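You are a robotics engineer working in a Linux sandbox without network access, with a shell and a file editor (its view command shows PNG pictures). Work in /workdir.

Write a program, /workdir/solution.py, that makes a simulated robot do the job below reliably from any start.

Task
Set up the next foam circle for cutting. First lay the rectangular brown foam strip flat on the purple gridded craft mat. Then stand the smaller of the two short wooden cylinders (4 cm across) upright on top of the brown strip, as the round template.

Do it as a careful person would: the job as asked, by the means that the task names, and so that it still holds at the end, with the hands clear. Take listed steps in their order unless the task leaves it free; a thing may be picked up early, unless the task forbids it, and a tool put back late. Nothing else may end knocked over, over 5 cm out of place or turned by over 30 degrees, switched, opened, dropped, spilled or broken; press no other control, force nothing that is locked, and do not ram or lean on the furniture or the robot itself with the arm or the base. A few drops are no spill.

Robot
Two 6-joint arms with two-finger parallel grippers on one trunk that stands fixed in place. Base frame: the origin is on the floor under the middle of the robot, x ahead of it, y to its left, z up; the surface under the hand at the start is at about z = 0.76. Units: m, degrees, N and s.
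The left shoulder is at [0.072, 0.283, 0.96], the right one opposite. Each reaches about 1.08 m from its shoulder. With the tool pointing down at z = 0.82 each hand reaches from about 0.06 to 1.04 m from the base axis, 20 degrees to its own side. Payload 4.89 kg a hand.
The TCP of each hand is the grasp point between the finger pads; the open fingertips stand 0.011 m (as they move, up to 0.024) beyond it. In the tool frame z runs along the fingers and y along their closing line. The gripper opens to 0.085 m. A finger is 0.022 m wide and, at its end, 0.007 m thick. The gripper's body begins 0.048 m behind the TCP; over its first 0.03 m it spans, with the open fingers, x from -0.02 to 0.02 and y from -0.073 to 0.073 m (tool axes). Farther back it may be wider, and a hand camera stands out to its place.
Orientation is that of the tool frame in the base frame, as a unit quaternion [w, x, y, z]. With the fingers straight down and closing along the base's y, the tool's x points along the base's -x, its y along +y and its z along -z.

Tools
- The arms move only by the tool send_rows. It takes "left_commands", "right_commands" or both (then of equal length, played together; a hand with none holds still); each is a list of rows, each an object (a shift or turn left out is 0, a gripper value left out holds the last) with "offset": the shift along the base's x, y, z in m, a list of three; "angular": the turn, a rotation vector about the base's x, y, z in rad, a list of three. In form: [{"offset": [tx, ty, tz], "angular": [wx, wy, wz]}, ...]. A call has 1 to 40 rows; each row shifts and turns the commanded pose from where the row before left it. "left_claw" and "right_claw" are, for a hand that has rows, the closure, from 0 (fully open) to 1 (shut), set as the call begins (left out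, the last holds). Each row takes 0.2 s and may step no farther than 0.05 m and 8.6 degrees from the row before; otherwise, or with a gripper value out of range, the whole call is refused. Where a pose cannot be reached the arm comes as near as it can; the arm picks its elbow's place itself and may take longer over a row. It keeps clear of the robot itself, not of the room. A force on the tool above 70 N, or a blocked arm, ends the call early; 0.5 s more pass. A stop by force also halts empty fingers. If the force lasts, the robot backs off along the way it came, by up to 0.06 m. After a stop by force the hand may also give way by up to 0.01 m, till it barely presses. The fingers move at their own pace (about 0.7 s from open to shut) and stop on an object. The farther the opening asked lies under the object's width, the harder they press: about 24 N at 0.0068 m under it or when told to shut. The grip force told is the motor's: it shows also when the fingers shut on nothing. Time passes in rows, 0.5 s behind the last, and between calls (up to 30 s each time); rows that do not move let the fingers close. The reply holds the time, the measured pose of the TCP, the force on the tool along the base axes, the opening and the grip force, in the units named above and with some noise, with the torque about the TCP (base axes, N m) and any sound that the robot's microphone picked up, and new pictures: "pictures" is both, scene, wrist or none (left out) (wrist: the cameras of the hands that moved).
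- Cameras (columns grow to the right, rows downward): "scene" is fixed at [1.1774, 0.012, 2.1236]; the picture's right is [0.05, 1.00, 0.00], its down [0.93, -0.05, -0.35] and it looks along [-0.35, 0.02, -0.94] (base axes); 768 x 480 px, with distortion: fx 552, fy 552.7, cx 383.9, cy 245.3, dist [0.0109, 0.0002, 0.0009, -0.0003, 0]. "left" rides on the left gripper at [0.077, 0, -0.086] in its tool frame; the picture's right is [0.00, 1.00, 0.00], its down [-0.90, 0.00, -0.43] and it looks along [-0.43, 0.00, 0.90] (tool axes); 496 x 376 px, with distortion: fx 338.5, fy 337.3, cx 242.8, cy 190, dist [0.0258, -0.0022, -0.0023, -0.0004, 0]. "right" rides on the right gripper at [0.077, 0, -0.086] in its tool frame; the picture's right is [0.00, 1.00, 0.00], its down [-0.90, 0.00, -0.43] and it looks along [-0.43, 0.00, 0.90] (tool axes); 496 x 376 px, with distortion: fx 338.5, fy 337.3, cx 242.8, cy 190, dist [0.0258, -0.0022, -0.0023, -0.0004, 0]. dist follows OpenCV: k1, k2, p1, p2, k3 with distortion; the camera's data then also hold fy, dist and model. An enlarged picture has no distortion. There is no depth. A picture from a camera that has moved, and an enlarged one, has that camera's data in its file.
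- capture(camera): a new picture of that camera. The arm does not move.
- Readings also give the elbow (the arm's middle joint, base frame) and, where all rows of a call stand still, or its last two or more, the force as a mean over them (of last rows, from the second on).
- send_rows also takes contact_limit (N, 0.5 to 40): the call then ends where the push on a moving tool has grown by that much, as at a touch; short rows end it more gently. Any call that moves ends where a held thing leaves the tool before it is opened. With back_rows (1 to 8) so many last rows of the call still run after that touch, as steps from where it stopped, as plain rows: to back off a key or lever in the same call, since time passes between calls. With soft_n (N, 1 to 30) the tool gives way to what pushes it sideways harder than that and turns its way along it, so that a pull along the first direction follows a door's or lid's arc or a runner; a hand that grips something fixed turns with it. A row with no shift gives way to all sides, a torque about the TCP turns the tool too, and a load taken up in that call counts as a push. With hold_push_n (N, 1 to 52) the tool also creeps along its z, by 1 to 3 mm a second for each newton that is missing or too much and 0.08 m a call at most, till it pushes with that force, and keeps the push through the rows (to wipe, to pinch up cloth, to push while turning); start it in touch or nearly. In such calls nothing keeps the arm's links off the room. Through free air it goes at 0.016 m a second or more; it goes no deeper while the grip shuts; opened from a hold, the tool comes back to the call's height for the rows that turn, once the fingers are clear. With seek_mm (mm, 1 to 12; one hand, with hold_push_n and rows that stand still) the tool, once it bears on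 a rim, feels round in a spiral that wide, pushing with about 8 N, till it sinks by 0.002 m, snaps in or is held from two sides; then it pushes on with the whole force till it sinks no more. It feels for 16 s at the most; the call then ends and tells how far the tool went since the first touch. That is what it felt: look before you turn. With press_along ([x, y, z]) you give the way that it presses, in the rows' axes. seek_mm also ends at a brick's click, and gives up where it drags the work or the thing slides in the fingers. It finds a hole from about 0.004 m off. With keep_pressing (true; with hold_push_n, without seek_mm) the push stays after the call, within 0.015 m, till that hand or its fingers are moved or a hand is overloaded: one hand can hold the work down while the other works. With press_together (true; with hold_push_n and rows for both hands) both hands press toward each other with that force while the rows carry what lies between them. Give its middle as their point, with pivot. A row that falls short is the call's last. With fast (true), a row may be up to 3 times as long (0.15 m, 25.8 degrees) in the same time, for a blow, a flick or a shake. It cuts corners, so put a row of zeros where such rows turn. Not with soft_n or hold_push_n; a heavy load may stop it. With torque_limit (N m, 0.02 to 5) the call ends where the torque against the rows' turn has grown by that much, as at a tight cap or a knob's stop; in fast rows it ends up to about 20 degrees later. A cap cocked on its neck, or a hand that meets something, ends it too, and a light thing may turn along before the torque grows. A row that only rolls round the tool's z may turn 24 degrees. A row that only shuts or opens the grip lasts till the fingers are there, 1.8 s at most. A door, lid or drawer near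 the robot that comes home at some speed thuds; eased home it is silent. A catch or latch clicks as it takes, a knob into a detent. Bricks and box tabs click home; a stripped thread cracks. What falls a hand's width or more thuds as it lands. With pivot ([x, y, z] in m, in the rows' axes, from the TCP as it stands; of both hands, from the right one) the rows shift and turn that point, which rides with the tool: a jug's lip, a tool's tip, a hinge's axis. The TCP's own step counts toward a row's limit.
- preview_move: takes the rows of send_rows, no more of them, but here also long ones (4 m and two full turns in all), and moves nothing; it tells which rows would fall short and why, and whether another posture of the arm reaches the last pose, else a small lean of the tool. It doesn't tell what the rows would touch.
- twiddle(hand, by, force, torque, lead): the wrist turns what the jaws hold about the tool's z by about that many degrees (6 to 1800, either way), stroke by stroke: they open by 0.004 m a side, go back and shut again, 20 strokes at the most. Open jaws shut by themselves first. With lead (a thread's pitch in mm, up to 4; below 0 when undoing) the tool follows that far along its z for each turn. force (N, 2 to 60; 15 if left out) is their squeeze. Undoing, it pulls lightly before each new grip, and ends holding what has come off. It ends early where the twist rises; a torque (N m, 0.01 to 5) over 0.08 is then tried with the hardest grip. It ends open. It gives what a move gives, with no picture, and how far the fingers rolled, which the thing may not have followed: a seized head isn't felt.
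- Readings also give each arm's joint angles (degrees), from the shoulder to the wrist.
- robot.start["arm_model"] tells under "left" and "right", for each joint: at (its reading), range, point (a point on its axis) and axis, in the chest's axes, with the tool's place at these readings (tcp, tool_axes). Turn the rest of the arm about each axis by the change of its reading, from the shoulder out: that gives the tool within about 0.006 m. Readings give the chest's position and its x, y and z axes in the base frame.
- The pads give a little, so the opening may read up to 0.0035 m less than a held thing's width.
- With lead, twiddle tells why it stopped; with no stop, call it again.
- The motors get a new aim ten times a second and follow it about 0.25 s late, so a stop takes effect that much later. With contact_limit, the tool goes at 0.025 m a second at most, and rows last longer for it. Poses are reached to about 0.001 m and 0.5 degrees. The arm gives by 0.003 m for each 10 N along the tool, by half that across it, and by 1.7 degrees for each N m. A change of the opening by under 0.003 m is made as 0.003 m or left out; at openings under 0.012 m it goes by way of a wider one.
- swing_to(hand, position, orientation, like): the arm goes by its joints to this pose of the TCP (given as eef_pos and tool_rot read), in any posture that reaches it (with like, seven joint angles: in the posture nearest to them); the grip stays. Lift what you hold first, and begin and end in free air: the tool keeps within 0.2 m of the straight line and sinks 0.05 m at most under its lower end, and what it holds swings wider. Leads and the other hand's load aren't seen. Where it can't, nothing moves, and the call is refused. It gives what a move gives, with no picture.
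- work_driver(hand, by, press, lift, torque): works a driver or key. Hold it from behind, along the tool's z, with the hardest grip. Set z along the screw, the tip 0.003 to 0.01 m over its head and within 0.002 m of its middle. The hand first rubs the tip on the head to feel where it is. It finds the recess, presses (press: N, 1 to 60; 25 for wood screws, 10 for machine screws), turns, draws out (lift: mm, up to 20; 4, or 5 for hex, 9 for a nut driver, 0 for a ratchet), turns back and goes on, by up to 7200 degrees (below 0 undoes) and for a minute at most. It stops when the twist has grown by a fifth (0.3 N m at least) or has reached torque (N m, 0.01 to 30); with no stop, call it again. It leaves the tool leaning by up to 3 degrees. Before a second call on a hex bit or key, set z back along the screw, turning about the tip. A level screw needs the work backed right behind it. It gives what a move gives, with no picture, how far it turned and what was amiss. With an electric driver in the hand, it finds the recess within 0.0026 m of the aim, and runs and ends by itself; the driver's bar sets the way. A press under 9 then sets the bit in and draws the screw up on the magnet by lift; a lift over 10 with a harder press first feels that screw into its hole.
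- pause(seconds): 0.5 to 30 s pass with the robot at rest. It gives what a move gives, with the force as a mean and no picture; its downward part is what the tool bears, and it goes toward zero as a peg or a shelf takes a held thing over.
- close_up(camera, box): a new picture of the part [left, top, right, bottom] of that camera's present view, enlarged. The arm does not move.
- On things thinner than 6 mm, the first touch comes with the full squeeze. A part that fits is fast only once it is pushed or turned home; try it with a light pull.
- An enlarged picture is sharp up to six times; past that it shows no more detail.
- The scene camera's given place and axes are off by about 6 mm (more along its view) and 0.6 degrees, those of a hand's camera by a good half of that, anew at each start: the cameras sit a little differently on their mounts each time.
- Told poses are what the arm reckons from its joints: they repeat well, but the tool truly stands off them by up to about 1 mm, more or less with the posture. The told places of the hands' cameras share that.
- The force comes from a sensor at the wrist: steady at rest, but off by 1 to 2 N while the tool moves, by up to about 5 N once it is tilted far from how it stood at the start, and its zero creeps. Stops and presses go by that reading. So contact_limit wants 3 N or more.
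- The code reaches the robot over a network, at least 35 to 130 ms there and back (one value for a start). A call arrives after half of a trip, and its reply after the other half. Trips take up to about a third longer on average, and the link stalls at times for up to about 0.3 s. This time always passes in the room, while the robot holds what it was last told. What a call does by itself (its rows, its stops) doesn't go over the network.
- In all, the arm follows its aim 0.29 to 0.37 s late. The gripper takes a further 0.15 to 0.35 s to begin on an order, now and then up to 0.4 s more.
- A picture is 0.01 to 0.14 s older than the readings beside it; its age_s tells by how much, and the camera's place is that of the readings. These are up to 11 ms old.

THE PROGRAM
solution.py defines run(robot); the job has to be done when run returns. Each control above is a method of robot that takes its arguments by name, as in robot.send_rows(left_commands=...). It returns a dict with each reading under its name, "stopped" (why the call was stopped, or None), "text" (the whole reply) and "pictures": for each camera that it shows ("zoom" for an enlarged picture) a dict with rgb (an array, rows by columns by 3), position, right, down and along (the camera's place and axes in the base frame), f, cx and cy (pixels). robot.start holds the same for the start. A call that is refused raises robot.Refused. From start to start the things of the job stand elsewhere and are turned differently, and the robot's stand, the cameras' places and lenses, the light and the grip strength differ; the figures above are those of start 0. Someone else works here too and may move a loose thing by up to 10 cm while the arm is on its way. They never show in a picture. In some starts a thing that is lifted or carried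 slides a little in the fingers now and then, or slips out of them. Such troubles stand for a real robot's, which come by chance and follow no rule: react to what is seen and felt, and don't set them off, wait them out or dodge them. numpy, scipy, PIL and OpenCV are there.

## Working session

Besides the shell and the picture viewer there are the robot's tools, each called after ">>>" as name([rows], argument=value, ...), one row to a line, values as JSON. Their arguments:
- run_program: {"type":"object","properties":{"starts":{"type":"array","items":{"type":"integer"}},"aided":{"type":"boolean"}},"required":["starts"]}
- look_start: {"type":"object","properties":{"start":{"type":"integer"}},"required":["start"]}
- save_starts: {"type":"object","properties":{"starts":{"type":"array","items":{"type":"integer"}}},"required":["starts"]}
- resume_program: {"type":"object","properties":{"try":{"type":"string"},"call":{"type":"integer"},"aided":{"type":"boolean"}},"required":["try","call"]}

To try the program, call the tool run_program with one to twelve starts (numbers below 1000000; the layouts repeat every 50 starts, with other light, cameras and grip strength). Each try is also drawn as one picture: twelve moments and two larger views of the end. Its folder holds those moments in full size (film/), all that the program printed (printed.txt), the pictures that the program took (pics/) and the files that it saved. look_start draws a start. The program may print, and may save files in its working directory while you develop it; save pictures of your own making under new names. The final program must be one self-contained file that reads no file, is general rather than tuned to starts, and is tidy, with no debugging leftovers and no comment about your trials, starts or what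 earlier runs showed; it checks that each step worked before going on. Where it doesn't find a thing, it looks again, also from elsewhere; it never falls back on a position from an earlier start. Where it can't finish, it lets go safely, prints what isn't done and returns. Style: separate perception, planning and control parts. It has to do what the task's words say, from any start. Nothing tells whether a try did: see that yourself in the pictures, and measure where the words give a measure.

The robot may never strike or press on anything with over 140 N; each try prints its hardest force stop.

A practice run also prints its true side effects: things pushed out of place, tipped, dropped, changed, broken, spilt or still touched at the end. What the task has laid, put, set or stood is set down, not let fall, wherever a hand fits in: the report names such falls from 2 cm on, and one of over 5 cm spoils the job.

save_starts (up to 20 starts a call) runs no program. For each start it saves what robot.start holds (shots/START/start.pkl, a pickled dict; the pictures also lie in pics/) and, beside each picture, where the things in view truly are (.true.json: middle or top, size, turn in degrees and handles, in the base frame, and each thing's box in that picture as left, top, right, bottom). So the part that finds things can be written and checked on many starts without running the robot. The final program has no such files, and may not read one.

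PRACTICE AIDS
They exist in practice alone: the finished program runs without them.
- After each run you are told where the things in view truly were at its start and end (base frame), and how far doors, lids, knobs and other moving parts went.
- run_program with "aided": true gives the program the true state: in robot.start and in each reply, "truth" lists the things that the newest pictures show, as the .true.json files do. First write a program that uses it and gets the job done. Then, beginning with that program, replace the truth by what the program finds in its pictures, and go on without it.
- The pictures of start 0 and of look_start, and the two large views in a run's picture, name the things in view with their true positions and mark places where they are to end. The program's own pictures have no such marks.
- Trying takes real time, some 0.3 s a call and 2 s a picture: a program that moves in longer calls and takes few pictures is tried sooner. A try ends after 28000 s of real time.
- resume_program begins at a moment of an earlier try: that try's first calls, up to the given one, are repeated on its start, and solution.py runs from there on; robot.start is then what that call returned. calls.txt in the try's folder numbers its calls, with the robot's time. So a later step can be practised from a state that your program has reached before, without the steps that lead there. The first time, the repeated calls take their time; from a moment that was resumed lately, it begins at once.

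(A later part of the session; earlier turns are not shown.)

>>> run_program(starts=[40,41,42,43,44,45,46,47,48,49], aided=false)

```text
start 40: the program ran to its end; ended at 82 s after 49 calls; force stops 0; side effects: none; picture: runs/025_start40/film.png
truly, at the start (base frame, m): foam strip middle [0.503, -0.195, 0.761], turned -159.0 degrees; gridded craft mat middle [0.983, -0.092, 0.765], turned -89.0 degrees; small wooden cake tier middle [0.511, 0.206, 0.77], turned -94.0 degrees; foam strip middle [0.729, -0.435, 0.761], turned -91.0 degrees; green foam scrap middle [0.76, 0.147, 0.765], turned -90.0 degrees; foam strip middle [0.725, -0.49, 0.761], turned -87.0 degrees; pink foam scrap middle [0.783, 0.13, 0.765], turned -90.0 degrees; pencil middle [0.864, 0.296, 0.763], turned -1.0 degrees; foam disc middle [0.837, -0.42, 0.765], turned -90.0 degrees; doll plate middle [0.837, -0.42, 0.765], turned -90.0 degrees; right mouse button middle [0.876, 0.182, 0.776], turned to -0.0 degrees (shut 0.0, open 1.0); scroll wheel middle [0.873, 0.17, 0.777], turned to 0.0 degrees (shut 0.0, open 360.0); foam cookie middle [0.815, -0.495, 0.761], turned -90.0 degrees; left mouse button middle [0.879, 0.158, 0.776], turned to -0.0 degrees (shut 0.0, open 1.0); floss bobbin middle [0.921, 0.323, 0.763], turned -30.0 degrees; computer mouse middle [0.904, 0.173, 0.776], turned -83.0 degrees
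truly, at the end (base frame, m): foam strip middle [0.929, -0.011, 0.767], turned -101.0 degrees; gridded craft mat middle [0.983, -0.092, 0.765], turned -89.0 degrees; small wooden cake tier middle [0.93, -0.011, 0.778], turned -139.0 degrees; punch ram middle [0.74, -0.665, 0.816], slid to 0.0 (shut 0.0, open 0.022); punch lever middle [0.767, -0.665, 0.847], turned to -0.0 degrees (shut 0.0, open 20.0); index card middle [0.715, 0.61, 0.761], turned -86.0 degrees; punch catch drawer middle [0.721, -0.665, 0.769], slid to 0.0 (shut 0.0, open 0.062); foam strip middle [0.725, -0.49, 0.761], turned -87.0 degrees; circle punch middle [0.755, -0.665, 0.8], turned -90.0 degrees; rubber stamp middle [0.73, 0.75, 0.799], turned -80.0 degrees; foam strip middle [0.729, -0.435, 0.761], turned -91.0 degrees; glue dish middle [0.72, -0.795, 0.771], turned -90.0 degrees
truly, parts that move: right mouse button turns from 0 (shut) to 1 (open) degrees: -0 at the start, -0 to -0 on the way, -0 at the end; scroll wheel turns from 0 (shut) to 360 (open) degrees: 0 at the start, 0 to 0 on the way, 0 at the end; left mouse button turns from 0 (shut) to 1 (open) degrees: -0 at the start, -0 to -0 on the way, -0 at the end; punch lever turns from 0 (shut) to 20 (open) degrees: -0 at the start, -0 to -0 on the way, -0 at the end; punch ram slides from 0 (shut) to 22 (open) mm: 0 at the start, 0 to 0 on the way, 0 at the end; punch catch drawer slides from 0 (shut) to 62 (open) mm: 0 at the start, 0 to 0 on the way, 0 at the end
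Done: the cylinder stands on the strip, on the mat.

start 41: the program ran to its end; ended at 84 s after 55 calls; force stops 0; side effects: none; picture: runs/025_start41/film.png
truly, at the start (base frame, m): foam strip middle [0.429, 0.042, 0.761], turned 51.0 degrees; gridded craft mat middle [0.984, 0.008, 0.765], turned -89.0 degrees; small wooden cake tier middle [0.546, 0.06, 0.77], turned -149.0 degrees; foam strip middle [0.729, -0.335, 0.761], turned -91.0 degrees; foam strip middle [0.725, -0.39, 0.761], turned -87.0 degrees; foam disc middle [0.837, -0.32, 0.765], turned -90.0 degrees; doll plate middle [0.837, -0.32, 0.765], turned -90.0 degrees; foam cookie middle [0.815, -0.395, 0.761], turned -90.0 degrees; green foam scrap middle [0.76, 0.247, 0.765], turned -90.0 degrees; foam cookie middle [0.84, -0.43, 0.761], turned -90.0 degrees; pink foam scrap middle [0.783, 0.23, 0.765], turned -90.0 degrees; punch lever middle [0.767, -0.565, 0.847], turned to -0.0 degrees (shut 0.0, open 20.0); punch ram middle [0.74, -0.565, 0.816], slid to 0.0 (shut 0.0, open 0.022); large wooden cake tier middle [0.835, -0.485, 0.77], turned -90.0 degrees; foam disc middle [0.925, -0.32, 0.765], turned -90.0 degrees; doll plate middle [0.925, -0.32, 0.765], turned -90.0 degrees
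truly, at the end (base frame, m): foam strip middle [0.925, 0.038, 0.767], turned 80.0 degrees; gridded craft mat middle [0.984, 0.008, 0.765], turned -89.0 degrees; small wooden cake tier middle [0.923, 0.037, 0.778], turned -154.0 degrees; punch ram middle [0.74, -0.565, 0.816], slid to 0.0 (shut 0.0, open 0.022); punch lever middle [0.767, -0.565, 0.847], turned to -0.0 degrees (shut 0.0, open 20.0); punch catch drawer middle [0.721, -0.565, 0.769], slid to 0.0 (shut 0.0, open 0.062); glue dish middle [0.72, -0.695, 0.771], turned -90.0 degrees; circle punch middle [0.755, -0.565, 0.8], turned -90.0 degrees; index card middle [0.715, 0.71, 0.761], turned -86.0 degrees; foam strip middle [0.725, -0.39, 0.761], turned -87.0 degrees
truly, parts that move: punch lever turns from 0 (shut) to 20 (open) degrees: -0 at the start, -0 to -0 on the way, -0 at the end; punch ram slides from 0 (shut) to 22 (open) mm: 0 at the start, 0 to 0 on the way, 0 at the end; punch catch drawer slides from 0 (shut) to 62 (open) mm: 0 at the start, 0 to 0 on the way, 0 at the end; left mouse button turns from 0 (shut) to 1 (open) degrees: -0 at the start, -0 to -0 on the way, -0 at the end; scroll wheel turns from 0 (shut) to 360 (open) degrees: 0 at the start, 0 to 0 on the way, 0 at the end; right mouse button turns from 0 (shut) to 1 (open) degrees: -0 at the start, -0 to -0 on the way, -0 at the end
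Done: the cylinder stands on the strip, on the mat.

start 42: the program ran to its end; ended at 85 s after 55 calls; force stops 0; side effects: none; picture: runs/025_start42/film.png
truly, at the start (base frame, m): foam strip middle [0.582, 0.067, 0.761], turned 89.0 degrees; gridded craft mat middle [1.033, -0.042, 0.765], turned -89.0 degrees; small wooden cake tier middle [0.485, 0.023, 0.77], turned 149.0 degrees; foam strip middle [0.779, -0.385, 0.761], turned -91.0 degrees; foam strip middle [0.775, -0.44, 0.761], turned -87.0 degrees; green foam scrap middle [0.81, 0.197, 0.765], turned -90.0 degrees; foam disc middle [0.887, -0.37, 0.765], turned -90.0 degrees; pink foam scrap middle [0.833, 0.18, 0.765], turned -90.0 degrees; doll plate middle [0.887, -0.37, 0.765], turned -90.0 degrees; foam cookie middle [0.865, -0.445, 0.761], turned -90.0 degrees; foam cookie middle [0.89, -0.48, 0.761], turned -90.0 degrees; scroll wheel middle [0.923, 0.22, 0.777], turned to 0.0 degrees (shut 0.0, open 360.0); punch lever middle [0.817, -0.615, 0.847], turned to -0.0 degrees (shut 0.0, open 20.0); right mouse button middle [0.926, 0.232, 0.776], turned to -0.0 degrees (shut 0.0, open 1.0); pencil middle [0.914, 0.346, 0.763], turned -1.0 degrees; left mouse button middle [0.929, 0.208, 0.776], turned to -0.0 degrees (shut 0.0, open 1.0)
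truly, at the end (base frame, m): foam strip middle [0.963, 0.0, 0.767], turned 101.0 degrees; gridded craft mat middle [1.033, -0.042, 0.765], turned -89.0 degrees; small wooden cake tier middle [0.963, 0.0, 0.778], turned 154.0 degrees; punch ram middle [0.79, -0.615, 0.816], slid to 0.0 (shut 0.0, open 0.022); punch lever middle [0.817, -0.615, 0.847], turned to -0.0 degrees (shut 0.0, open 20.0); punch catch drawer middle [0.771, -0.615, 0.769], slid to 0.0 (shut 0.0, open 0.062); index card middle [0.765, 0.66, 0.761], turned -86.0 degrees; circle punch middle [0.805, -0.615, 0.8], turned -90.0 degrees; foam strip middle [0.775, -0.44, 0.761], turned -87.0 degrees; glue dish middle [0.77, -0.745, 0.771], turned -90.0 degrees
truly, parts that move: scroll wheel turns from 0 (shut) to 360 (open) degrees: 0 at the start, 0 to 0 on the way, 0 at the end; punch lever turns from 0 (shut) to 20 (open) degrees: -0 at the start, -0 to -0 on the way, -0 at the end; right mouse button turns from 0 (shut) to 1 (open) degrees: -0 at the start, -0 to -0 on the way, -0 at the end; left mouse button turns from 0 (shut) to 1 (open) degrees: -0 at the start, -0 to -0 on the way, -0 at the end; punch catch drawer slides from 0 (shut) to 62 (open) mm: 0 at the start, 0 to 0 on the way, 0 at the end; punch ram slides from 0 (shut) to 22 (open) mm: 0 at the start, 0 to 0 on the way, 0 at the end
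Done: the cylinder stands on the strip, on the mat.

start 43: the program ran to its end; ended at 94 s after 58 calls; force stops 0; side effects: none; picture: runs/025_start43/film.png
truly, at the start (base frame, m): foam strip middle [0.461, 0.052, 0.761], turned -125.0 degrees; gridded craft mat middle [0.933, -0.042, 0.765], turned -89.0 degrees; small wooden cake tier middle [0.508, 0.22, 0.77], turned 69.0 degrees; pencil middle [0.814, 0.346, 0.763], turned -1.0 degrees; green foam scrap middle [0.71, 0.197, 0.765], turned -90.0 degrees; pink foam scrap middle [0.733, 0.18, 0.765], turned -90.0 degrees; right mouse button middle [0.826, 0.232, 0.776], turned to -0.0 degrees (shut 0.0, open 1.0); scroll wheel middle [0.823, 0.22, 0.777], turned to 0.0 degrees (shut 0.0, open 360.0); left mouse button middle [0.829, 0.208, 0.776], turned to -0.0 degrees (shut 0.0, open 1.0); floss bobbin middle [0.871, 0.373, 0.763], turned -30.0 degrees; computer mouse middle [0.854, 0.223, 0.776], turned -83.0 degrees; foam strip middle [0.679, -0.385, 0.761], turned -91.0 degrees; foam disc middle [0.787, -0.37, 0.765], turned -90.0 degrees; doll plate middle [0.787, -0.37, 0.765], turned -90.0 degrees; foam strip middle [0.675, -0.44, 0.761], turned -87.0 degrees; embroidery hoop middle [0.91, 0.563, 0.769], turned -70.0 degrees
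truly, at the end (base frame, m): foam strip middle [0.877, 0.001, 0.767], turned -101.0 degrees; gridded craft mat middle [0.933, -0.042, 0.765], turned -89.0 degrees; small wooden cake tier middle [0.877, 0.001, 0.778], turned -37.0 degrees; punch lever middle [0.717, -0.615, 0.847], turned to -0.0 degrees (shut 0.0, open 20.0); punch ram middle [0.69, -0.615, 0.816], slid to 0.0 (shut 0.0, open 0.022); punch catch drawer middle [0.671, -0.615, 0.769], slid to 0.0 (shut 0.0, open 0.062); circle punch middle [0.705, -0.615, 0.8], turned -90.0 degrees; foam strip middle [0.675, -0.44, 0.761], turned -87.0 degrees; glue dish middle [0.67, -0.745, 0.771], turned -90.0 degrees; foam strip middle [0.679, -0.385, 0.761], turned -91.0 degrees; large wooden cake tier middle [0.785, -0.535, 0.77], turned -90.0 degrees; foam cookie middle [0.765, -0.445, 0.761], turned -90.0 degrees; foam cookie middle [0.79, -0.48, 0.761], turned -90.0 degrees
truly, parts that move: right mouse button turns from 0 (shut) to 1 (open) degrees: -0 at the start, -0 to -0 on the way, -0 at the end; scroll wheel turns from 0 (shut) to 360 (open) degrees: 0 at the start, 0 to 0 on the way, 0 at the end; left mouse button turns from 0 (shut) to 1 (open) degrees: -0 at the start, -0 to -0 on the way, -0 at the end; punch lever turns from 0 (shut) to 20 (open) degrees: -0 at the start, -0 to -0 on the way, -0 at the end; punch ram slides from 0 (shut) to 22 (open) mm: 0 at the start, 0 to 0 on the way, 0 at the end; punch catch drawer slides from 0 (shut) to 62 (open) mm: 0 at the start, 0 to 0 on the way, 0 at the end
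Setback: the hand's camera lost sight of the thing.
Done: the cylinder stands on the strip, on the mat.

start 44: the program ran to its end; ended at 102 s after 71 calls; force stops 0; side effects: none; picture: runs/025_start44/film.png
truly, at the start (base frame, m): foam strip middle [0.444, -0.308, 0.761], turned -74.0 degrees; gridded craft mat middle [0.983, -0.042, 0.765], turned -89.0 degrees; small wooden cake tier middle [0.463, 0.258, 0.77], turned -10.0 degrees; green foam scrap middle [0.76, 0.197, 0.765], turned -90.0 degrees; foam strip middle [0.729, -0.385, 0.761], turned -91.0 degrees; pink foam scrap middle [0.783, 0.18, 0.765], turned -90.0 degrees; foam strip middle [0.725, -0.44, 0.761], turned -87.0 degrees; foam disc middle [0.837, -0.37, 0.765], turned -90.0 degrees; scroll wheel middle [0.873, 0.22, 0.777], turned to 0.0 degrees (shut 0.0, open 360.0); doll plate middle [0.837, -0.37, 0.765], turned -90.0 degrees; right mouse button middle [0.876, 0.232, 0.776], turned to -0.0 degrees (shut 0.0, open 1.0); left mouse button middle [0.879, 0.208, 0.776], turned to -0.0 degrees (shut 0.0, open 1.0); pencil middle [0.864, 0.346, 0.763], turned -1.0 degrees; foam cookie middle [0.815, -0.445, 0.761], turned -90.0 degrees; computer mouse middle [0.904, 0.223, 0.776], turned -83.0 degrees; foam cookie middle [0.84, -0.48, 0.761], turned -90.0 degrees
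truly, at the end (base frame, m): foam strip middle [0.926, 0.0, 0.767], turned 80.0 degrees; gridded craft mat middle [0.983, -0.042, 0.765], turned -89.0 degrees; small wooden cake tier middle [0.925, 0.0, 0.778], turned -81.0 degrees; punch ram middle [0.74, -0.615, 0.816], slid to 0.0 (shut 0.0, open 0.022); punch lever middle [0.767, -0.615, 0.847], turned to -0.0 degrees (shut 0.0, open 20.0); punch catch drawer middle [0.721, -0.615, 0.769], slid to 0.0 (shut 0.0, open 0.062); index card middle [0.715, 0.66, 0.761], turned -86.0 degrees; circle punch middle [0.755, -0.615, 0.8], turned -90.0 degrees; foam strip middle [0.725, -0.44, 0.761], turned -87.0 degrees; glue dish middle [0.72, -0.745, 0.771], turned -90.0 degrees; rubber stamp middle [0.73, 0.8, 0.799], turned -80.0 degrees; foam strip middle [0.729, -0.385, 0.761], turned -91.0 degrees
truly, parts that move: scroll wheel turns from 0 (shut) to 360 (open) degrees: 0 at the start, 0 to 0 on the way, 0 at the end; right mouse button turns from 0 (shut) to 1 (open) degrees: -0 at the start, -0 to -0 on the way, -0 at the end; left mouse button turns from 0 (shut) to 1 (open) degrees: -0 at the start, -0 to -0 on the way, -0 at the end; punch lever turns from 0 (shut) to 20 (open) degrees: -0 at the start, -0 to -0 on the way, -0 at the end; punch ram slides from 0 (shut) to 22 (open) mm: 0 at the start, 0 to 0 on the way, 0 at the end; punch catch drawer slides from 0 (shut) to 62 (open) mm: 0 at the start, 0 to 0 on the way, 0 at the end
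Setback: the thing slipped out of the fingers.
Done: the cylinder stands on the strip, on the mat.

start 45: the program ran to its end; ended at 82 s after 50 calls; force stops 0; side effects: none; picture: runs/025_start45/film.png
truly, at the start (base frame, m): foam strip middle [0.541, -0.062, 0.761], turned -123.0 degrees; gridded craft mat middle [0.983, -0.092, 0.765], turned -89.0 degrees; small wooden cake tier middle [0.592, 0.118, 0.77], turned 120.0 degrees; foam strip middle [0.729, -0.435, 0.761], turned -91.0 degrees; pencil middle [0.864, 0.296, 0.763], turned -1.0 degrees; foam strip middle [0.725, -0.49, 0.761], turned -87.0 degrees; foam disc middle [0.837, -0.42, 0.765], turned -90.0 degrees; doll plate middle [0.837, -0.42, 0.765], turned -90.0 degrees; green foam scrap middle [0.76, 0.147, 0.765], turned -90.0 degrees; floss bobbin middle [0.921, 0.323, 0.763], turned -30.0 degrees; foam cookie middle [0.815, -0.495, 0.761], turned -90.0 degrees; right mouse button middle [0.876, 0.182, 0.776], turned to -0.0 degrees (shut 0.0, open 1.0); pink foam scrap middle [0.783, 0.13, 0.765], turned -90.0 degrees; left mouse button middle [0.879, 0.158, 0.776], turned to -0.0 degrees (shut 0.0, open 1.0); index card middle [0.715, 0.61, 0.761], turned -86.0 degrees; foam cookie middle [0.84, -0.53, 0.761], turned -90.0 degrees
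truly, at the end (base frame, m): foam strip middle [0.914, -0.003, 0.767], turned -101.0 degrees; gridded craft mat middle [0.984, -0.092, 0.765], turned -89.0 degrees; small wooden cake tier middle [0.914, -0.003, 0.778], turned 114.0 degrees; punch ram middle [0.74, -0.665, 0.816], slid to 0.0 (shut 0.0, open 0.022); punch lever middle [0.767, -0.665, 0.847], turned to -0.0 degrees (shut 0.0, open 20.0); index card middle [0.715, 0.61, 0.761], turned -86.0 degrees; punch catch drawer middle [0.721, -0.665, 0.769], slid to 0.0 (shut 0.0, open 0.062); foam strip middle [0.725, -0.49, 0.761], turned -87.0 degrees; circle punch middle [0.755, -0.665, 0.8], turned -90.0 degrees; foam strip middle [0.729, -0.435, 0.761], turned -91.0 degrees; glue dish middle [0.72, -0.795, 0.771], turned -90.0 degrees
truly, parts that move: right mouse button turns from 0 (shut) to 1 (open) degrees: -0 at the start, -0 to -0 on the way, -0 at the end; left mouse button turns from 0 (shut) to 1 (open) degrees: -0 at the start, -0 to -0 on the way, -0 at the end; punch ram slides from 0 (shut) to 22 (open) mm: 0 at the start, 0 to 0 on the way, 0 at the end; punch lever turns from 0 (shut) to 20 (open) degrees: -0 at the start, -0 to -0 on the way, -0 at the end; punch catch drawer slides from 0 (shut) to 62 (open) mm: 0 at the start, 0 to 0 on the way, 0 at the end
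Done: the cylinder stands on the strip, on the mat.

start 46: the program ran to its end; ended at 78 s after 48 calls; force stops 0; side effects: none; picture: runs/025_start46/film.png
truly, at the start (base frame, m): foam strip middle [0.633, 0.012, 0.761], turned -46.0 degrees; gridded craft mat middle [0.984, 0.008, 0.765], turned -89.0 degrees; small wooden cake tier middle [0.587, 0.25, 0.77], turned -150.0 degrees; green foam scrap middle [0.76, 0.247, 0.765], turned -90.0 degrees; foam strip middle [0.729, -0.335, 0.761], turned -91.0 degrees; pink foam scrap middle [0.783, 0.23, 0.765], turned -90.0 degrees; foam strip middle [0.725, -0.39, 0.761], turned -87.0 degrees; pencil middle [0.864, 0.396, 0.763], turned -1.0 degrees; foam disc middle [0.837, -0.32, 0.765], turned -90.0 degrees; doll plate middle [0.837, -0.32, 0.765], turned -90.0 degrees; scroll wheel middle [0.873, 0.27, 0.777], turned to 0.0 degrees (shut 0.0, open 360.0); right mouse button middle [0.876, 0.282, 0.776], turned to -0.0 degrees (shut 0.0, open 1.0); foam cookie middle [0.815, -0.395, 0.761], turned -90.0 degrees; left mouse button middle [0.879, 0.258, 0.776], turned to -0.0 degrees (shut 0.0, open 1.0); foam cookie middle [0.84, -0.43, 0.761], turned -90.0 degrees; punch lever middle [0.767, -0.565, 0.847], turned to -0.0 degrees (shut 0.0, open 20.0)
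truly, at the end (base frame, m): foam strip middle [0.923, 0.043, 0.767], turned -80.0 degrees; gridded craft mat middle [0.984, 0.008, 0.765], turned -89.0 degrees; small wooden cake tier middle [0.923, 0.042, 0.778], turned -171.0 degrees; punch ram middle [0.74, -0.565, 0.816], slid to 0.0 (shut 0.0, open 0.022); punch lever middle [0.767, -0.565, 0.847], turned to -0.0 degrees (shut 0.0, open 20.0); punch catch drawer middle [0.721, -0.565, 0.769], slid to 0.0 (shut 0.0, open 0.062); glue dish middle [0.72, -0.695, 0.771], turned -90.0 degrees; circle punch middle [0.755, -0.565, 0.8], turned -90.0 degrees; index card middle [0.715, 0.71, 0.761], turned -86.0 degrees; foam strip middle [0.725, -0.39, 0.761], turned -87.0 degrees
truly, parts that move: scroll wheel turns from 0 (shut) to 360 (open) degrees: 0 at the start, 0 to 0 on the way, 0 at the end; right mouse button turns from 0 (shut) to 1 (open) degrees: -0 at the start, -0 to -0 on the way, -0 at the end; left mouse button turns from 0 (shut) to 1 (open) degrees: -0 at the start, -0 to -0 on the way, -0 at the end; punch lever turns from 0 (shut) to 20 (open) degrees: -0 at the start, -0 to -0 on the way, -0 at the end; punch ram slides from 0 (shut) to 22 (open) mm: 0 at the start, 0 to 0 on the way, 0 at the end; punch catch drawer slides from 0 (shut) to 62 (open) mm: 0 at the start, 0 to 0 on the way, 0 at the end
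Done: the cylinder stands on the strip, on the mat.

start 47: the program ran to its end; ended at 81 s after 53 calls; force stops 0; side effects: none; picture: runs/025_start47/film.png
truly, at the start (base frame, m): foam strip middle [0.507, -0.206, 0.761], turned 122.0 degrees; gridded craft mat middle [0.983, -0.092, 0.765], turned -89.0 degrees; small wooden cake tier middle [0.64, 0.111, 0.77], turned 145.0 degrees; foam strip middle [0.729, -0.435, 0.761], turned -91.0 degrees; foam strip middle [0.725, -0.49, 0.761], turned -87.0 degrees; green foam scrap middle [0.76, 0.147, 0.765], turned -90.0 degrees; foam disc middle [0.837, -0.42, 0.765], turned -90.0 degrees; doll plate middle [0.837, -0.42, 0.765], turned -90.0 degrees; pink foam scrap middle [0.783, 0.13, 0.765], turned -90.0 degrees; foam cookie middle [0.815, -0.495, 0.761], turned -90.0 degrees; foam cookie middle [0.84, -0.53, 0.761], turned -90.0 degrees; scroll wheel middle [0.873, 0.17, 0.777], turned to 0.0 degrees (shut 0.0, open 360.0); foam disc middle [0.925, -0.42, 0.765], turned -90.0 degrees; doll plate middle [0.925, -0.42, 0.765], turned -90.0 degrees; left mouse button middle [0.879, 0.158, 0.776], turned to -0.0 degrees (shut 0.0, open 1.0); right mouse button middle [0.876, 0.182, 0.776], turned to -0.0 degrees (shut 0.0, open 1.0)
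truly, at the end (base frame, m): foam strip middle [0.922, -0.029, 0.767], turned -99.0 degrees; gridded craft mat middle [0.984, -0.092, 0.765], turned -89.0 degrees; small wooden cake tier middle [0.921, -0.029, 0.778], turned 149.0 degrees; punch ram middle [0.74, -0.665, 0.816], slid to 0.0 (shut 0.0, open 0.022); punch lever middle [0.767, -0.665, 0.847], turned to -0.0 degrees (shut 0.0, open 20.0); index card middle [0.715, 0.61, 0.761], turned -86.0 degrees; punch catch drawer middle [0.721, -0.665, 0.769], slid to 0.0 (shut 0.0, open 0.062); foam strip middle [0.725, -0.49, 0.761], turned -87.0 degrees; circle punch middle [0.755, -0.665, 0.8], turned -90.0 degrees; rubber stamp middle [0.73, 0.75, 0.799], turned -80.0 degrees; foam strip middle [0.729, -0.435, 0.761], turned -91.0 degrees; glue dish middle [0.72, -0.795, 0.771], turned -90.0 degrees
truly, parts that move: scroll wheel turns from 0 (shut) to 360 (open) degrees: 0 at the start, 0 to 0 on the way, 0 at the end; left mouse button turns from 0 (shut) to 1 (open) degrees: -0 at the start, -0 to -0 on the way, -0 at the end; right mouse button turns from 0 (shut) to 1 (open) degrees: -0 at the start, -0 to -0 on the way, -0 at the end; punch lever turns from 0 (shut) to 20 (open) degrees: -0 at the start, -0 to -0 on the way, -0 at the end; punch ram slides from 0 (shut) to 22 (open) mm: 0 at the start, 0 to 0 on the way, 0 at the end; punch catch drawer slides from 0 (shut) to 62 (open) mm: 0 at the start, 0 to 0 on the way, 0 at the end
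Done: the cylinder stands on the strip, on the mat.

start 48: the program ran to its end; ended at 83 s after 48 calls; force stops 0; side effects: none; picture: runs/025_start48/film.png
truly, at the start (base frame, m): foam strip middle [0.376, -0.303, 0.761], turned -164.0 degrees; gridded craft mat middle [0.933, -0.041, 0.765], turned -89.0 degrees; small wooden cake tier middle [0.396, 0.26, 0.77], turned -91.0 degrees; foam strip middle [0.679, -0.385, 0.761], turned -91.0 degrees; foam strip middle [0.675, -0.44, 0.761], turned -87.0 degrees; green foam scrap middle [0.71, 0.197, 0.765], turned -90.0 degrees; pink foam scrap middle [0.733, 0.18, 0.765], turned -90.0 degrees; foam disc middle [0.787, -0.37, 0.765], turned -90.0 degrees; doll plate middle [0.787, -0.37, 0.765], turned -90.0 degrees; foam cookie middle [0.765, -0.445, 0.761], turned -90.0 degrees; scroll wheel middle [0.823, 0.22, 0.777], turned to 0.0 degrees (shut 0.0, open 360.0); right mouse button middle [0.826, 0.233, 0.776], turned to -0.0 degrees (shut 0.0, open 1.0); left mouse button middle [0.829, 0.208, 0.776], turned to -0.0 degrees (shut 0.0, open 1.0); foam cookie middle [0.79, -0.48, 0.761], turned -90.0 degrees; punch lever middle [0.717, -0.615, 0.847], turned to -0.0 degrees (shut 0.0, open 20.0); punch ram middle [0.69, -0.615, 0.816], slid to 0.0 (shut 0.0, open 0.022)
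truly, at the end (base frame, m): foam strip middle [0.887, 0.004, 0.767], turned -100.0 degrees; gridded craft mat middle [0.934, -0.041, 0.765], turned -89.0 degrees; small wooden cake tier middle [0.886, 0.003, 0.778], turned 165.0 degrees; punch lever middle [0.717, -0.615, 0.847], turned to -0.0 degrees (shut 0.0, open 20.0); punch ram middle [0.69, -0.615, 0.816], slid to 0.0 (shut 0.0, open 0.022); punch catch drawer middle [0.671, -0.615, 0.769], slid to 0.0 (shut 0.0, open 0.062); index card middle [0.665, 0.66, 0.761], turned -86.0 degrees; circle punch middle [0.705, -0.615, 0.8], turned -90.0 degrees; foam strip middle [0.675, -0.44, 0.761], turned -87.0 degrees; glue dish middle [0.67, -0.745, 0.771], turned -90.0 degrees; foam strip middle [0.679, -0.385, 0.761], turned -91.0 degrees; large wooden cake tier middle [0.785, -0.535, 0.77], turned -90.0 degrees; foam cookie middle [0.765, -0.445, 0.761], turned -90.0 degrees; foam cookie middle [0.79, -0.48, 0.761], turned -90.0 degrees
truly, parts that move: scroll wheel turns from 0 (shut) to 360 (open) degrees: 0 at the start, 0 to 0 on the way, 0 at the end; right mouse button turns from 0 (shut) to 1 (open) degrees: -0 at the start, -0 to -0 on the way, -0 at the end; left mouse button turns from 0 (shut) to 1 (open) degrees: -0 at the start, -0 to -0 on the way, -0 at the end; punch lever turns from 0 (shut) to 20 (open) degrees: -0 at the start, -0 to -0 on the way, -0 at the end; punch ram slides from 0 (shut) to 22 (open) mm: 0 at the start, 0 to 0 on the way, 0 at the end; punch catch drawer slides from 0 (shut) to 62 (open) mm: 0 at the start, 0 to 0 on the way, 0 at the end; middle right desk drawer slides from 0 (shut) to 320 (open) mm: 0 at the start, 0 to 0 on the way, 0 at the end; middle left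 desk drawer slides from 0 (shut) to 320 (open) mm: 0 at the start, 0 to 0 on the way, 0 at the end
Done: the cylinder stands on the strip, on the mat.

start 49: the program ran to its end; ended at 119 s after 75 calls; force stops 0; side effects: none; picture: runs/025_start49/film.png
truly, at the start (base frame, m): foam strip middle [0.437, -0.008, 0.761], turned -50.0 degrees; gridded craft mat middle [0.983, -0.042, 0.765], turned -89.0 degrees; small wooden cake tier middle [0.643, -0.152, 0.77], turned 9.0 degrees; foam strip middle [0.729, -0.385, 0.761], turned -91.0 degrees; foam strip middle [0.725, -0.44, 0.761], turned -87.0 degrees; green foam scrap middle [0.76, 0.197, 0.765], turned -90.0 degrees; punch lever middle [0.767, -0.615, 0.847], turned to -0.0 degrees (shut 0.0, open 20.0); pink foam scrap middle [0.783, 0.18, 0.765], turned -90.0 degrees; punch ram middle [0.74, -0.615, 0.816], slid to 0.0 (shut 0.0, open 0.022); foam cookie middle [0.815, -0.445, 0.761], turned -90.0 degrees; foam disc middle [0.837, -0.37, 0.765], turned -90.0 degrees; doll plate middle [0.837, -0.37, 0.765], turned -90.0 degrees; foam cookie middle [0.84, -0.48, 0.761], turned -90.0 degrees; circle punch middle [0.755, -0.615, 0.8], turned -90.0 degrees; large wooden cake tier middle [0.835, -0.535, 0.77], turned -90.0 degrees; punch catch drawer middle [0.721, -0.615, 0.769], slid to 0.0 (shut 0.0, open 0.062)
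truly, at the end (base frame, m): foam strip middle [0.928, 0.002, 0.767], turned -79.0 degrees; gridded craft mat middle [0.983, -0.042, 0.765], turned -89.0 degrees; small wooden cake tier middle [0.93, 0.002, 0.778], turned 13.0 degrees; punch ram middle [0.74, -0.615, 0.816], slid to 0.0 (shut 0.0, open 0.022); punch lever middle [0.767, -0.615, 0.847], turned to -0.0 degrees (shut 0.0, open 20.0); punch catch drawer middle [0.721, -0.615, 0.769], slid to 0.0 (shut 0.0, open 0.062); index card middle [0.715, 0.66, 0.761], turned -86.0 degrees; circle punch middle [0.755, -0.615, 0.8], turned -90.0 degrees; foam strip middle [0.725, -0.44, 0.761], turned -87.0 degrees; glue dish middle [0.72, -0.745, 0.771], turned -90.0 degrees; foam strip middle [0.729, -0.385, 0.761], turned -91.0 degrees
truly, parts that move: punch lever turns from 0 (shut) to 20 (open) degrees: -0 at the start, -0 to -0 on the way, -0 at the end; punch ram slides from 0 (shut) to 22 (open) mm: 0 at the start, 0 to 0 on the way, 0 at the end; punch catch drawer slides from 0 (shut) to 62 (open) mm: 0 at the start, 0 to 0 on the way, 0 at the end; left mouse button turns from 0 (shut) to 1 (open) degrees: -0 at the start, -0 to -0 on the way, -0 at the end; right mouse button turns from 0 (shut) to 1 (open) degrees: -0 at the start, -0 to -0 on the way, -0 at the end
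Setback: the thing slipped out of the fingers.
Setback: the hand's camera lost sight of the thing.
Done: the cylinder stands on the strip, on the mat.
```

```bash
cd /workdir; md5sum solution.py; wc -l solution.py; ls runs | grep 025; for s in 43 44 49; do echo "== $s"; cat runs/025_start$s/printed.txt; ls runs/025_start$s; done
```

```text
7cf3a8c9e26e00b83ec5fdb9619be06c  solution.py
1011 solution.py
025_start40
025_start41
025_start42
025_start43
025_start44
025_start45
025_start46
025_start47
025_start48
025_start49
== 43
Setback: the hand's camera lost sight of the thing.
Done: the cylinder stands on the strip, on the mat.
calls.txt
film
film.png
pics
printed.txt
solution.py
== 44
Setback: the thing slipped out of the fingers.
Done: the cylinder stands on the strip, on the mat.
calls.txt
film
film.png
pics
printed.txt
solution.py
== 49
Setback: the thing slipped out of the fingers.
Setback: the hand's camera lost sight of the thing.
Done: the cylinder stands on the strip, on the mat.
calls.txt
film
film.png
pics
printed.txt
solution.py
```

```bash
cd /workdir; cat mont.py; for s in 43 44 49; do echo "== $s"; cut -c1-220 runs/025_start$s/calls.txt; done
```

```text
import sys, cv2, numpy as np
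def mont(files, out, cols, scale=1.0):
    ims=[cv2.imread(f) for f in files]
    ims=[cv2.resize(i,None,fx=scale,fy=scale,interpolation=cv2.INTER_AREA if scale<1 else cv2.INTER_CUBIC) for i in ims]
    h=max(i.shape[0] for i in ims); w=max(i.shape[1] for i in ims)
    rows=(len(ims)+cols-1)//cols
    M=np.zeros((rows*h,cols*w,3),np.uint8)
    for k,i in enumerate(ims):
        r,c=divmod(k,cols); M[r*h:r*h+i.shape[0],c*w:c*w+i.shape[1]]=i
    cv2.imwrite(out,M)
if __name__=='__main__':
    mont(sys.argv[4:],sys.argv[1],int(sys.argv[2]),float(sys.argv[3]))
== 43
1 2.4 s send_rows
2 5.3 s send_rows
3 5.3 s capture
4 6.7 s preview_move
5 11.6 s send_rows
6 11.7 s capture
7 11.9 s preview_move
8 13.3 s send_rows
9 13.3 s capture
10 14.6 s send_rows
11 18.1 s send_rows
12 19.1 s send_rows
13 21.4 s send_rows
14 23.2 s send_rows
15 27.3 s send_rows
16 30.8 s send_rows
17 32.5 s send_rows
18 34.0 s send_rows
19 34.1 s capture
20 35.4 s send_rows
21 40.9 s send_rows
22 41.0 s capture
23 41.1 s capture
24 43.1 s preview_move
25 47.4 s send_rows
26 47.5 s capture
27 47.8 s preview_move
28 49.2 s send_rows
29 49.3 s capture
30 51.4 s send_rows
31 51.5 s capture
32 56.0 s send_rows
33 56.0 s capture
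34 58.1 s preview_move
35 61.0 s send_rows
36 61.1 s capture
37 61.3 s preview_move
38 62.7 s send_rows
39 62.7 s capture
40 64.0 s send_rows
41 67.6 s send_rows
42 68.5 s send_rows
43 70.4 s send_rows
44 72.0 s send_rows
45 76.3 s send_rows
46 76.4 s capture
47 78.2 s send_rows
48 78.3 s capture
49 79.5 s send_rows
50 79.6 s capture
51 81.0 s send_rows
52 82.9 s send_rows
53 84.6 s send_rows
54 86.3 s send_rows
55 86.4 s capture
56 88.0 s send_rows
57 93.7 s send_rows
58 93.8 s capture
== 44
1 2.5 s send_rows
2 5.0 s send_rows
3 5.1 s capture
4 6.3 s preview_move
5 8.8 s send_rows
6 8.8 s capture
7 9.1 s preview_move
8 10.4 s send_rows
9 10.5 s capture
10 11.7 s send_rows
11 12.6 s send_rows
12 16.1 s send_rows
13 17.1 s send_rows
14 19.0 s send_rows
15 20.7 s send_rows
16 21.9 s send_rows
17 23.4 s send_rows
18 24.9 s send_rows
19 27.6 s send_rows
20 27.6 s capture
21 29.2 s preview_move
22 31.5 s send_rows
23 31.5 s capture
24 31.8 s preview_move
25 33.1 s send_rows
26 33.2 s capture
27 34.5 s send_rows
28 38.1 s send_rows
29 39.0 s send_rows
30 41.3 s send_rows
31 43.0 s send_rows
32 48.3 s send_rows
33 51.8 s send_rows
34 53.5 s send_rows
35 55.0 s send_rows
36 55.0 s capture
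37 56.3 s send_rows
38 61.8 s send_rows
39 61.9 s capture
40 62.0 s capture
41 63.6 s preview_move
42 67.1 s send_rows
43 67.1 s capture
44 67.3 s preview_move
45 68.6 s send_rows
46 68.7 s capture
47 68.9 s preview_move
48 69.8 s send_rows
49 69.8 s capture
50 70.1 s preview_move
51 71.2 s send_rows
52 71.2 s capture
53 72.3 s send_rows
54 76.1 s send_rows
55 77.0 s send_rows
56 79.1 s send_rows
57 81.2 s send_rows
58 85.6 s send_rows
59 85.7 s capture
60 87.4 s send_rows
61 87.5 s capture
62 88.7 s send_rows
63 88.7 s capture
64 89.9 s send_rows
65 91.8 s send_rows
66 93.5 s send_rows
67 95.2 s send_rows
68 95.2 s capture
69 96.8 s send_rows
70 102.4 s send_rows
71 102.5 s capture
== 49
1 2.9 s send_rows
2 5.1 s send_rows
3 5.2 s capture
4 6.6 s preview_move
5 11.2 s send_rows
6 11.3 s capture
7 11.6 s preview_move
8 12.8 s send_rows
9 12.9 s capture
10 14.3 s send_rows
11 15.2 s send_rows
12 18.7 s send_rows
13 19.6 s send_rows
14 21.8 s send_rows
15 23.4 s send_rows
16 24.8 s send_rows
17 26.5 s send_rows
18 27.9 s send_rows
19 32.6 s send_rows
20 32.6 s capture
21 33.7 s preview_move
22 38.7 s send_rows
23 38.7 s capture
24 39.0 s preview_move
25 40.2 s send_rows
26 40.3 s capture
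27 41.5 s send_rows
28 45.1 s send_rows
29 46.0 s send_rows
30 47.6 s send_rows
31 49.3 s send_rows
32 53.7 s send_rows
33 57.1 s send_rows
34 58.8 s send_rows
35 60.2 s send_rows
36 60.3 s capture
37 61.5 s send_rows
38 66.9 s send_rows
39 67.0 s capture
40 67.1 s capture
41 68.2 s preview_move
42 73.7 s send_rows
43 73.8 s capture
44 74.0 s preview_move
45 75.3 s send_rows
46 75.3 s capture
47 77.0 s send_rows
48 77.0 s capture
49 82.6 s send_rows
50 82.7 s capture
51 83.9 s preview_move
52 89.4 s send_rows
53 89.4 s capture
54 89.6 s preview_move
55 90.8 s send_rows
56 90.9 s capture
57 92.0 s send_rows
58 95.6 s send_rows
59 96.4 s send_rows
60 98.1 s send_rows
61 99.5 s send_rows
62 103.0 s send_rows
63 103.0 s capture
64 104.7 s send_rows
65 104.8 s capture
66 105.8 s send_rows
67 105.9 s capture
68 107.0 s send_rows
69 108.8 s send_rows
70 110.6 s send_rows
71 112.1 s send_rows
72 112.1 s capture
73 113.6 s send_rows
74 119.2 s send_rows
75 119.2 s capture
```

```bash
cd /workdir; ls runs/025_start43/pics runs/025_start49/pics runs/025_start44/pics | grep -v json; ls runs/025_start43/film
```

```text
runs/025_start43/pics:
000_left.png
000_right.png
000_scene.png
004_scene.png
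008_right.png
011_right.png
024_right.png
028_scene.png
029_scene.png
033_left.png
036_left.png
038_left.png
041_scene.png
044_left.png
048_left.png
057_left.png
059_left.png
061_left.png
067_left.png
072_scene.png

runs/025_start44/pics:
000_left.png
000_right.png
000_scene.png
004_scene.png
007_right.png
011_right.png
025_scene.png
028_right.png
032_right.png
045_right.png
049_scene.png
050_scene.png
054_left.png
057_left.png
060_left.png
063_left.png
073_left.png
075_left.png
077_left.png
083_left.png
087_scene.png

runs/025_start49/pics:
000_left.png
000_right.png
000_scene.png
004_scene.png
008_left.png
011_left.png
025_scene.png
029_left.png
032_left.png
045_left.png
049_scene.png
050_scene.png
054_left.png
057_left.png
059_left.png
062_scene.png
066_left.png
069_left.png
078_left.png
080_left.png
082_left.png
088_left.png
092_scene.png
00_0s.png
01_5s.png
02_18s.png
03_23s.png
04_41s.png
05_41s.png
06_56s.png
07_61s.png
08_76s.png
09_83s.png
10_94s.png
11_94s.png
```

View /workdir/runs/025_start44/film.png

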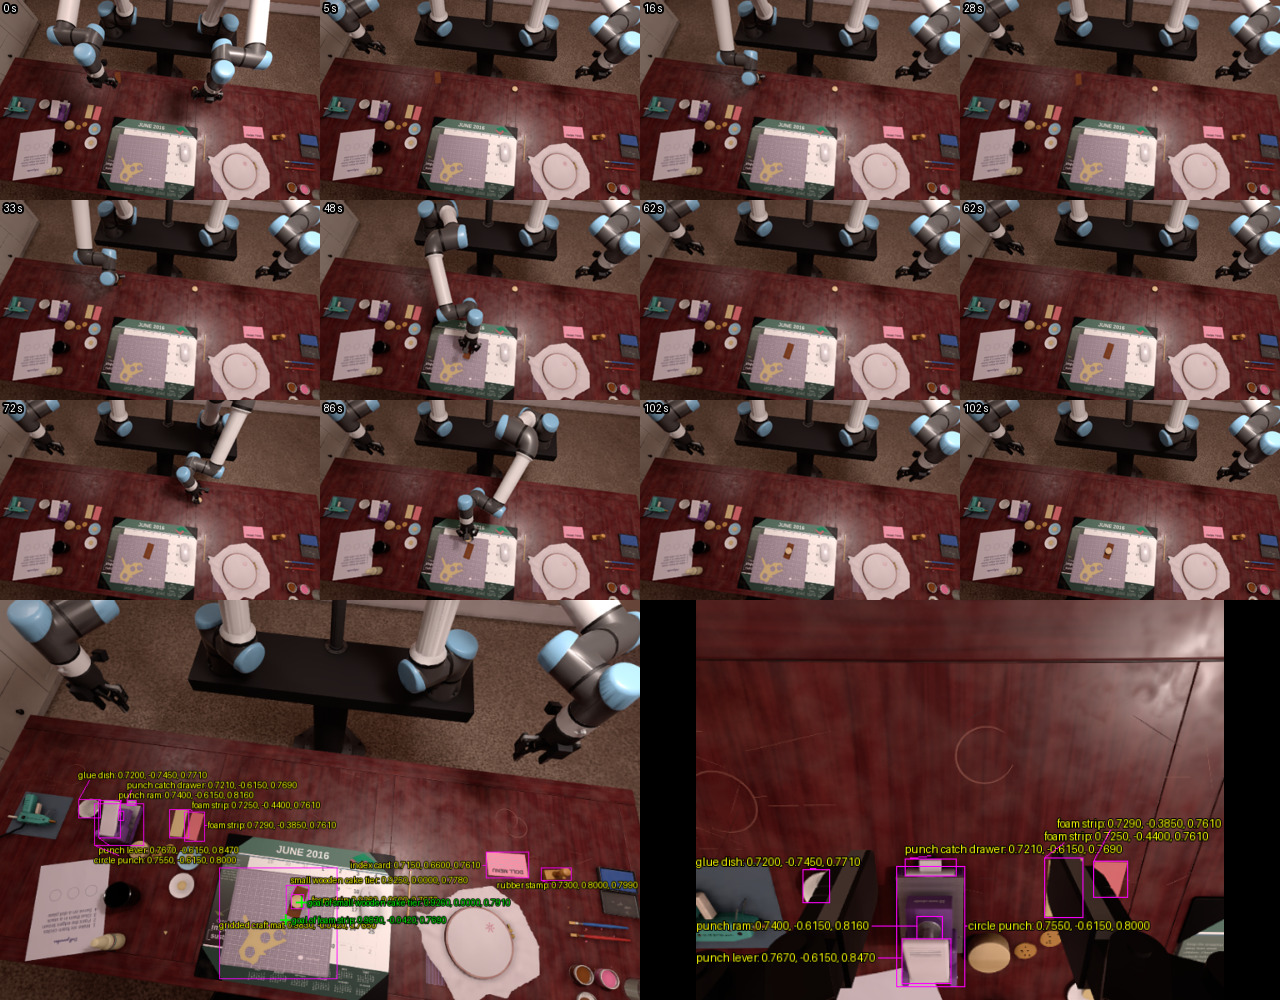

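View /workdir/runs/025_start49/film.png

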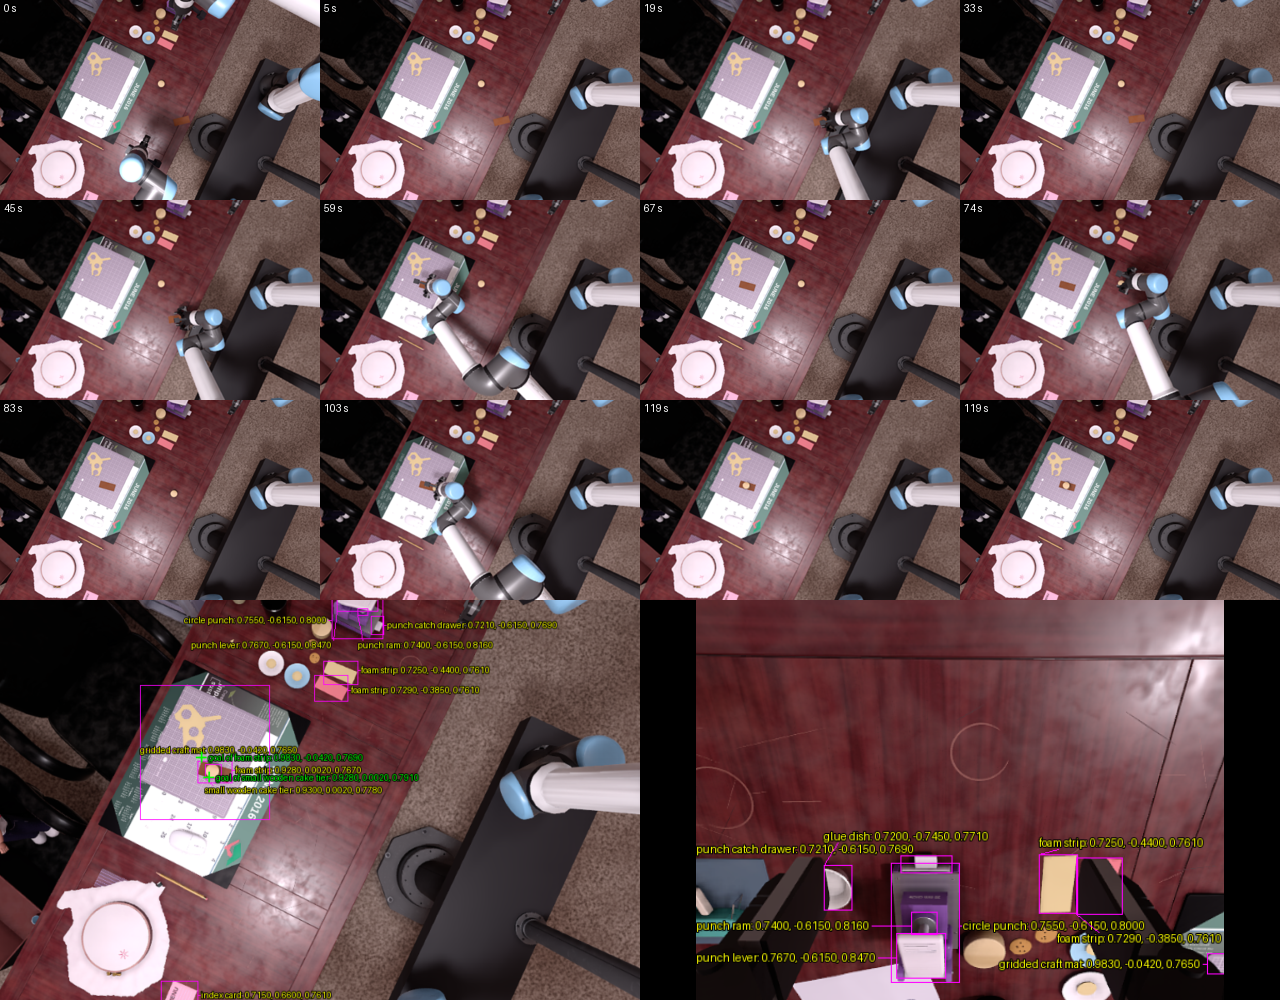

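```bash
cd /workdir; python mont.py m1.png 4 0.7 runs/025_start43/pics/033_left.png runs/025_start43/pics/036_left.png runs/025_start43/pics/038_left.png runs/025_start43/pics/044_left.png runs/025_start49/pics/054_left.png runs/025_start49/pics/057_left.png runs/025_start49/pics/059_left.png runs/025_start49/pics/066_left.png; grep -n "truth\|open(\|imwrite\|pickle" solution.py | head; cmp solution.py runs/025_start49/solution.py && echo same
```

```text
same
```

View /workdir/m1.png

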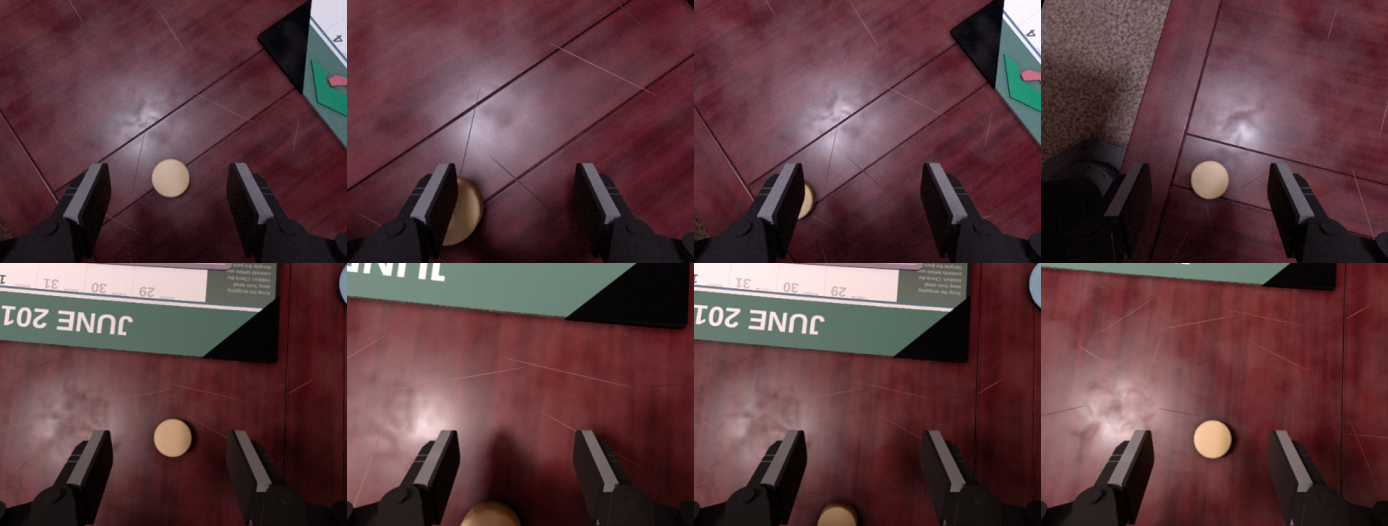

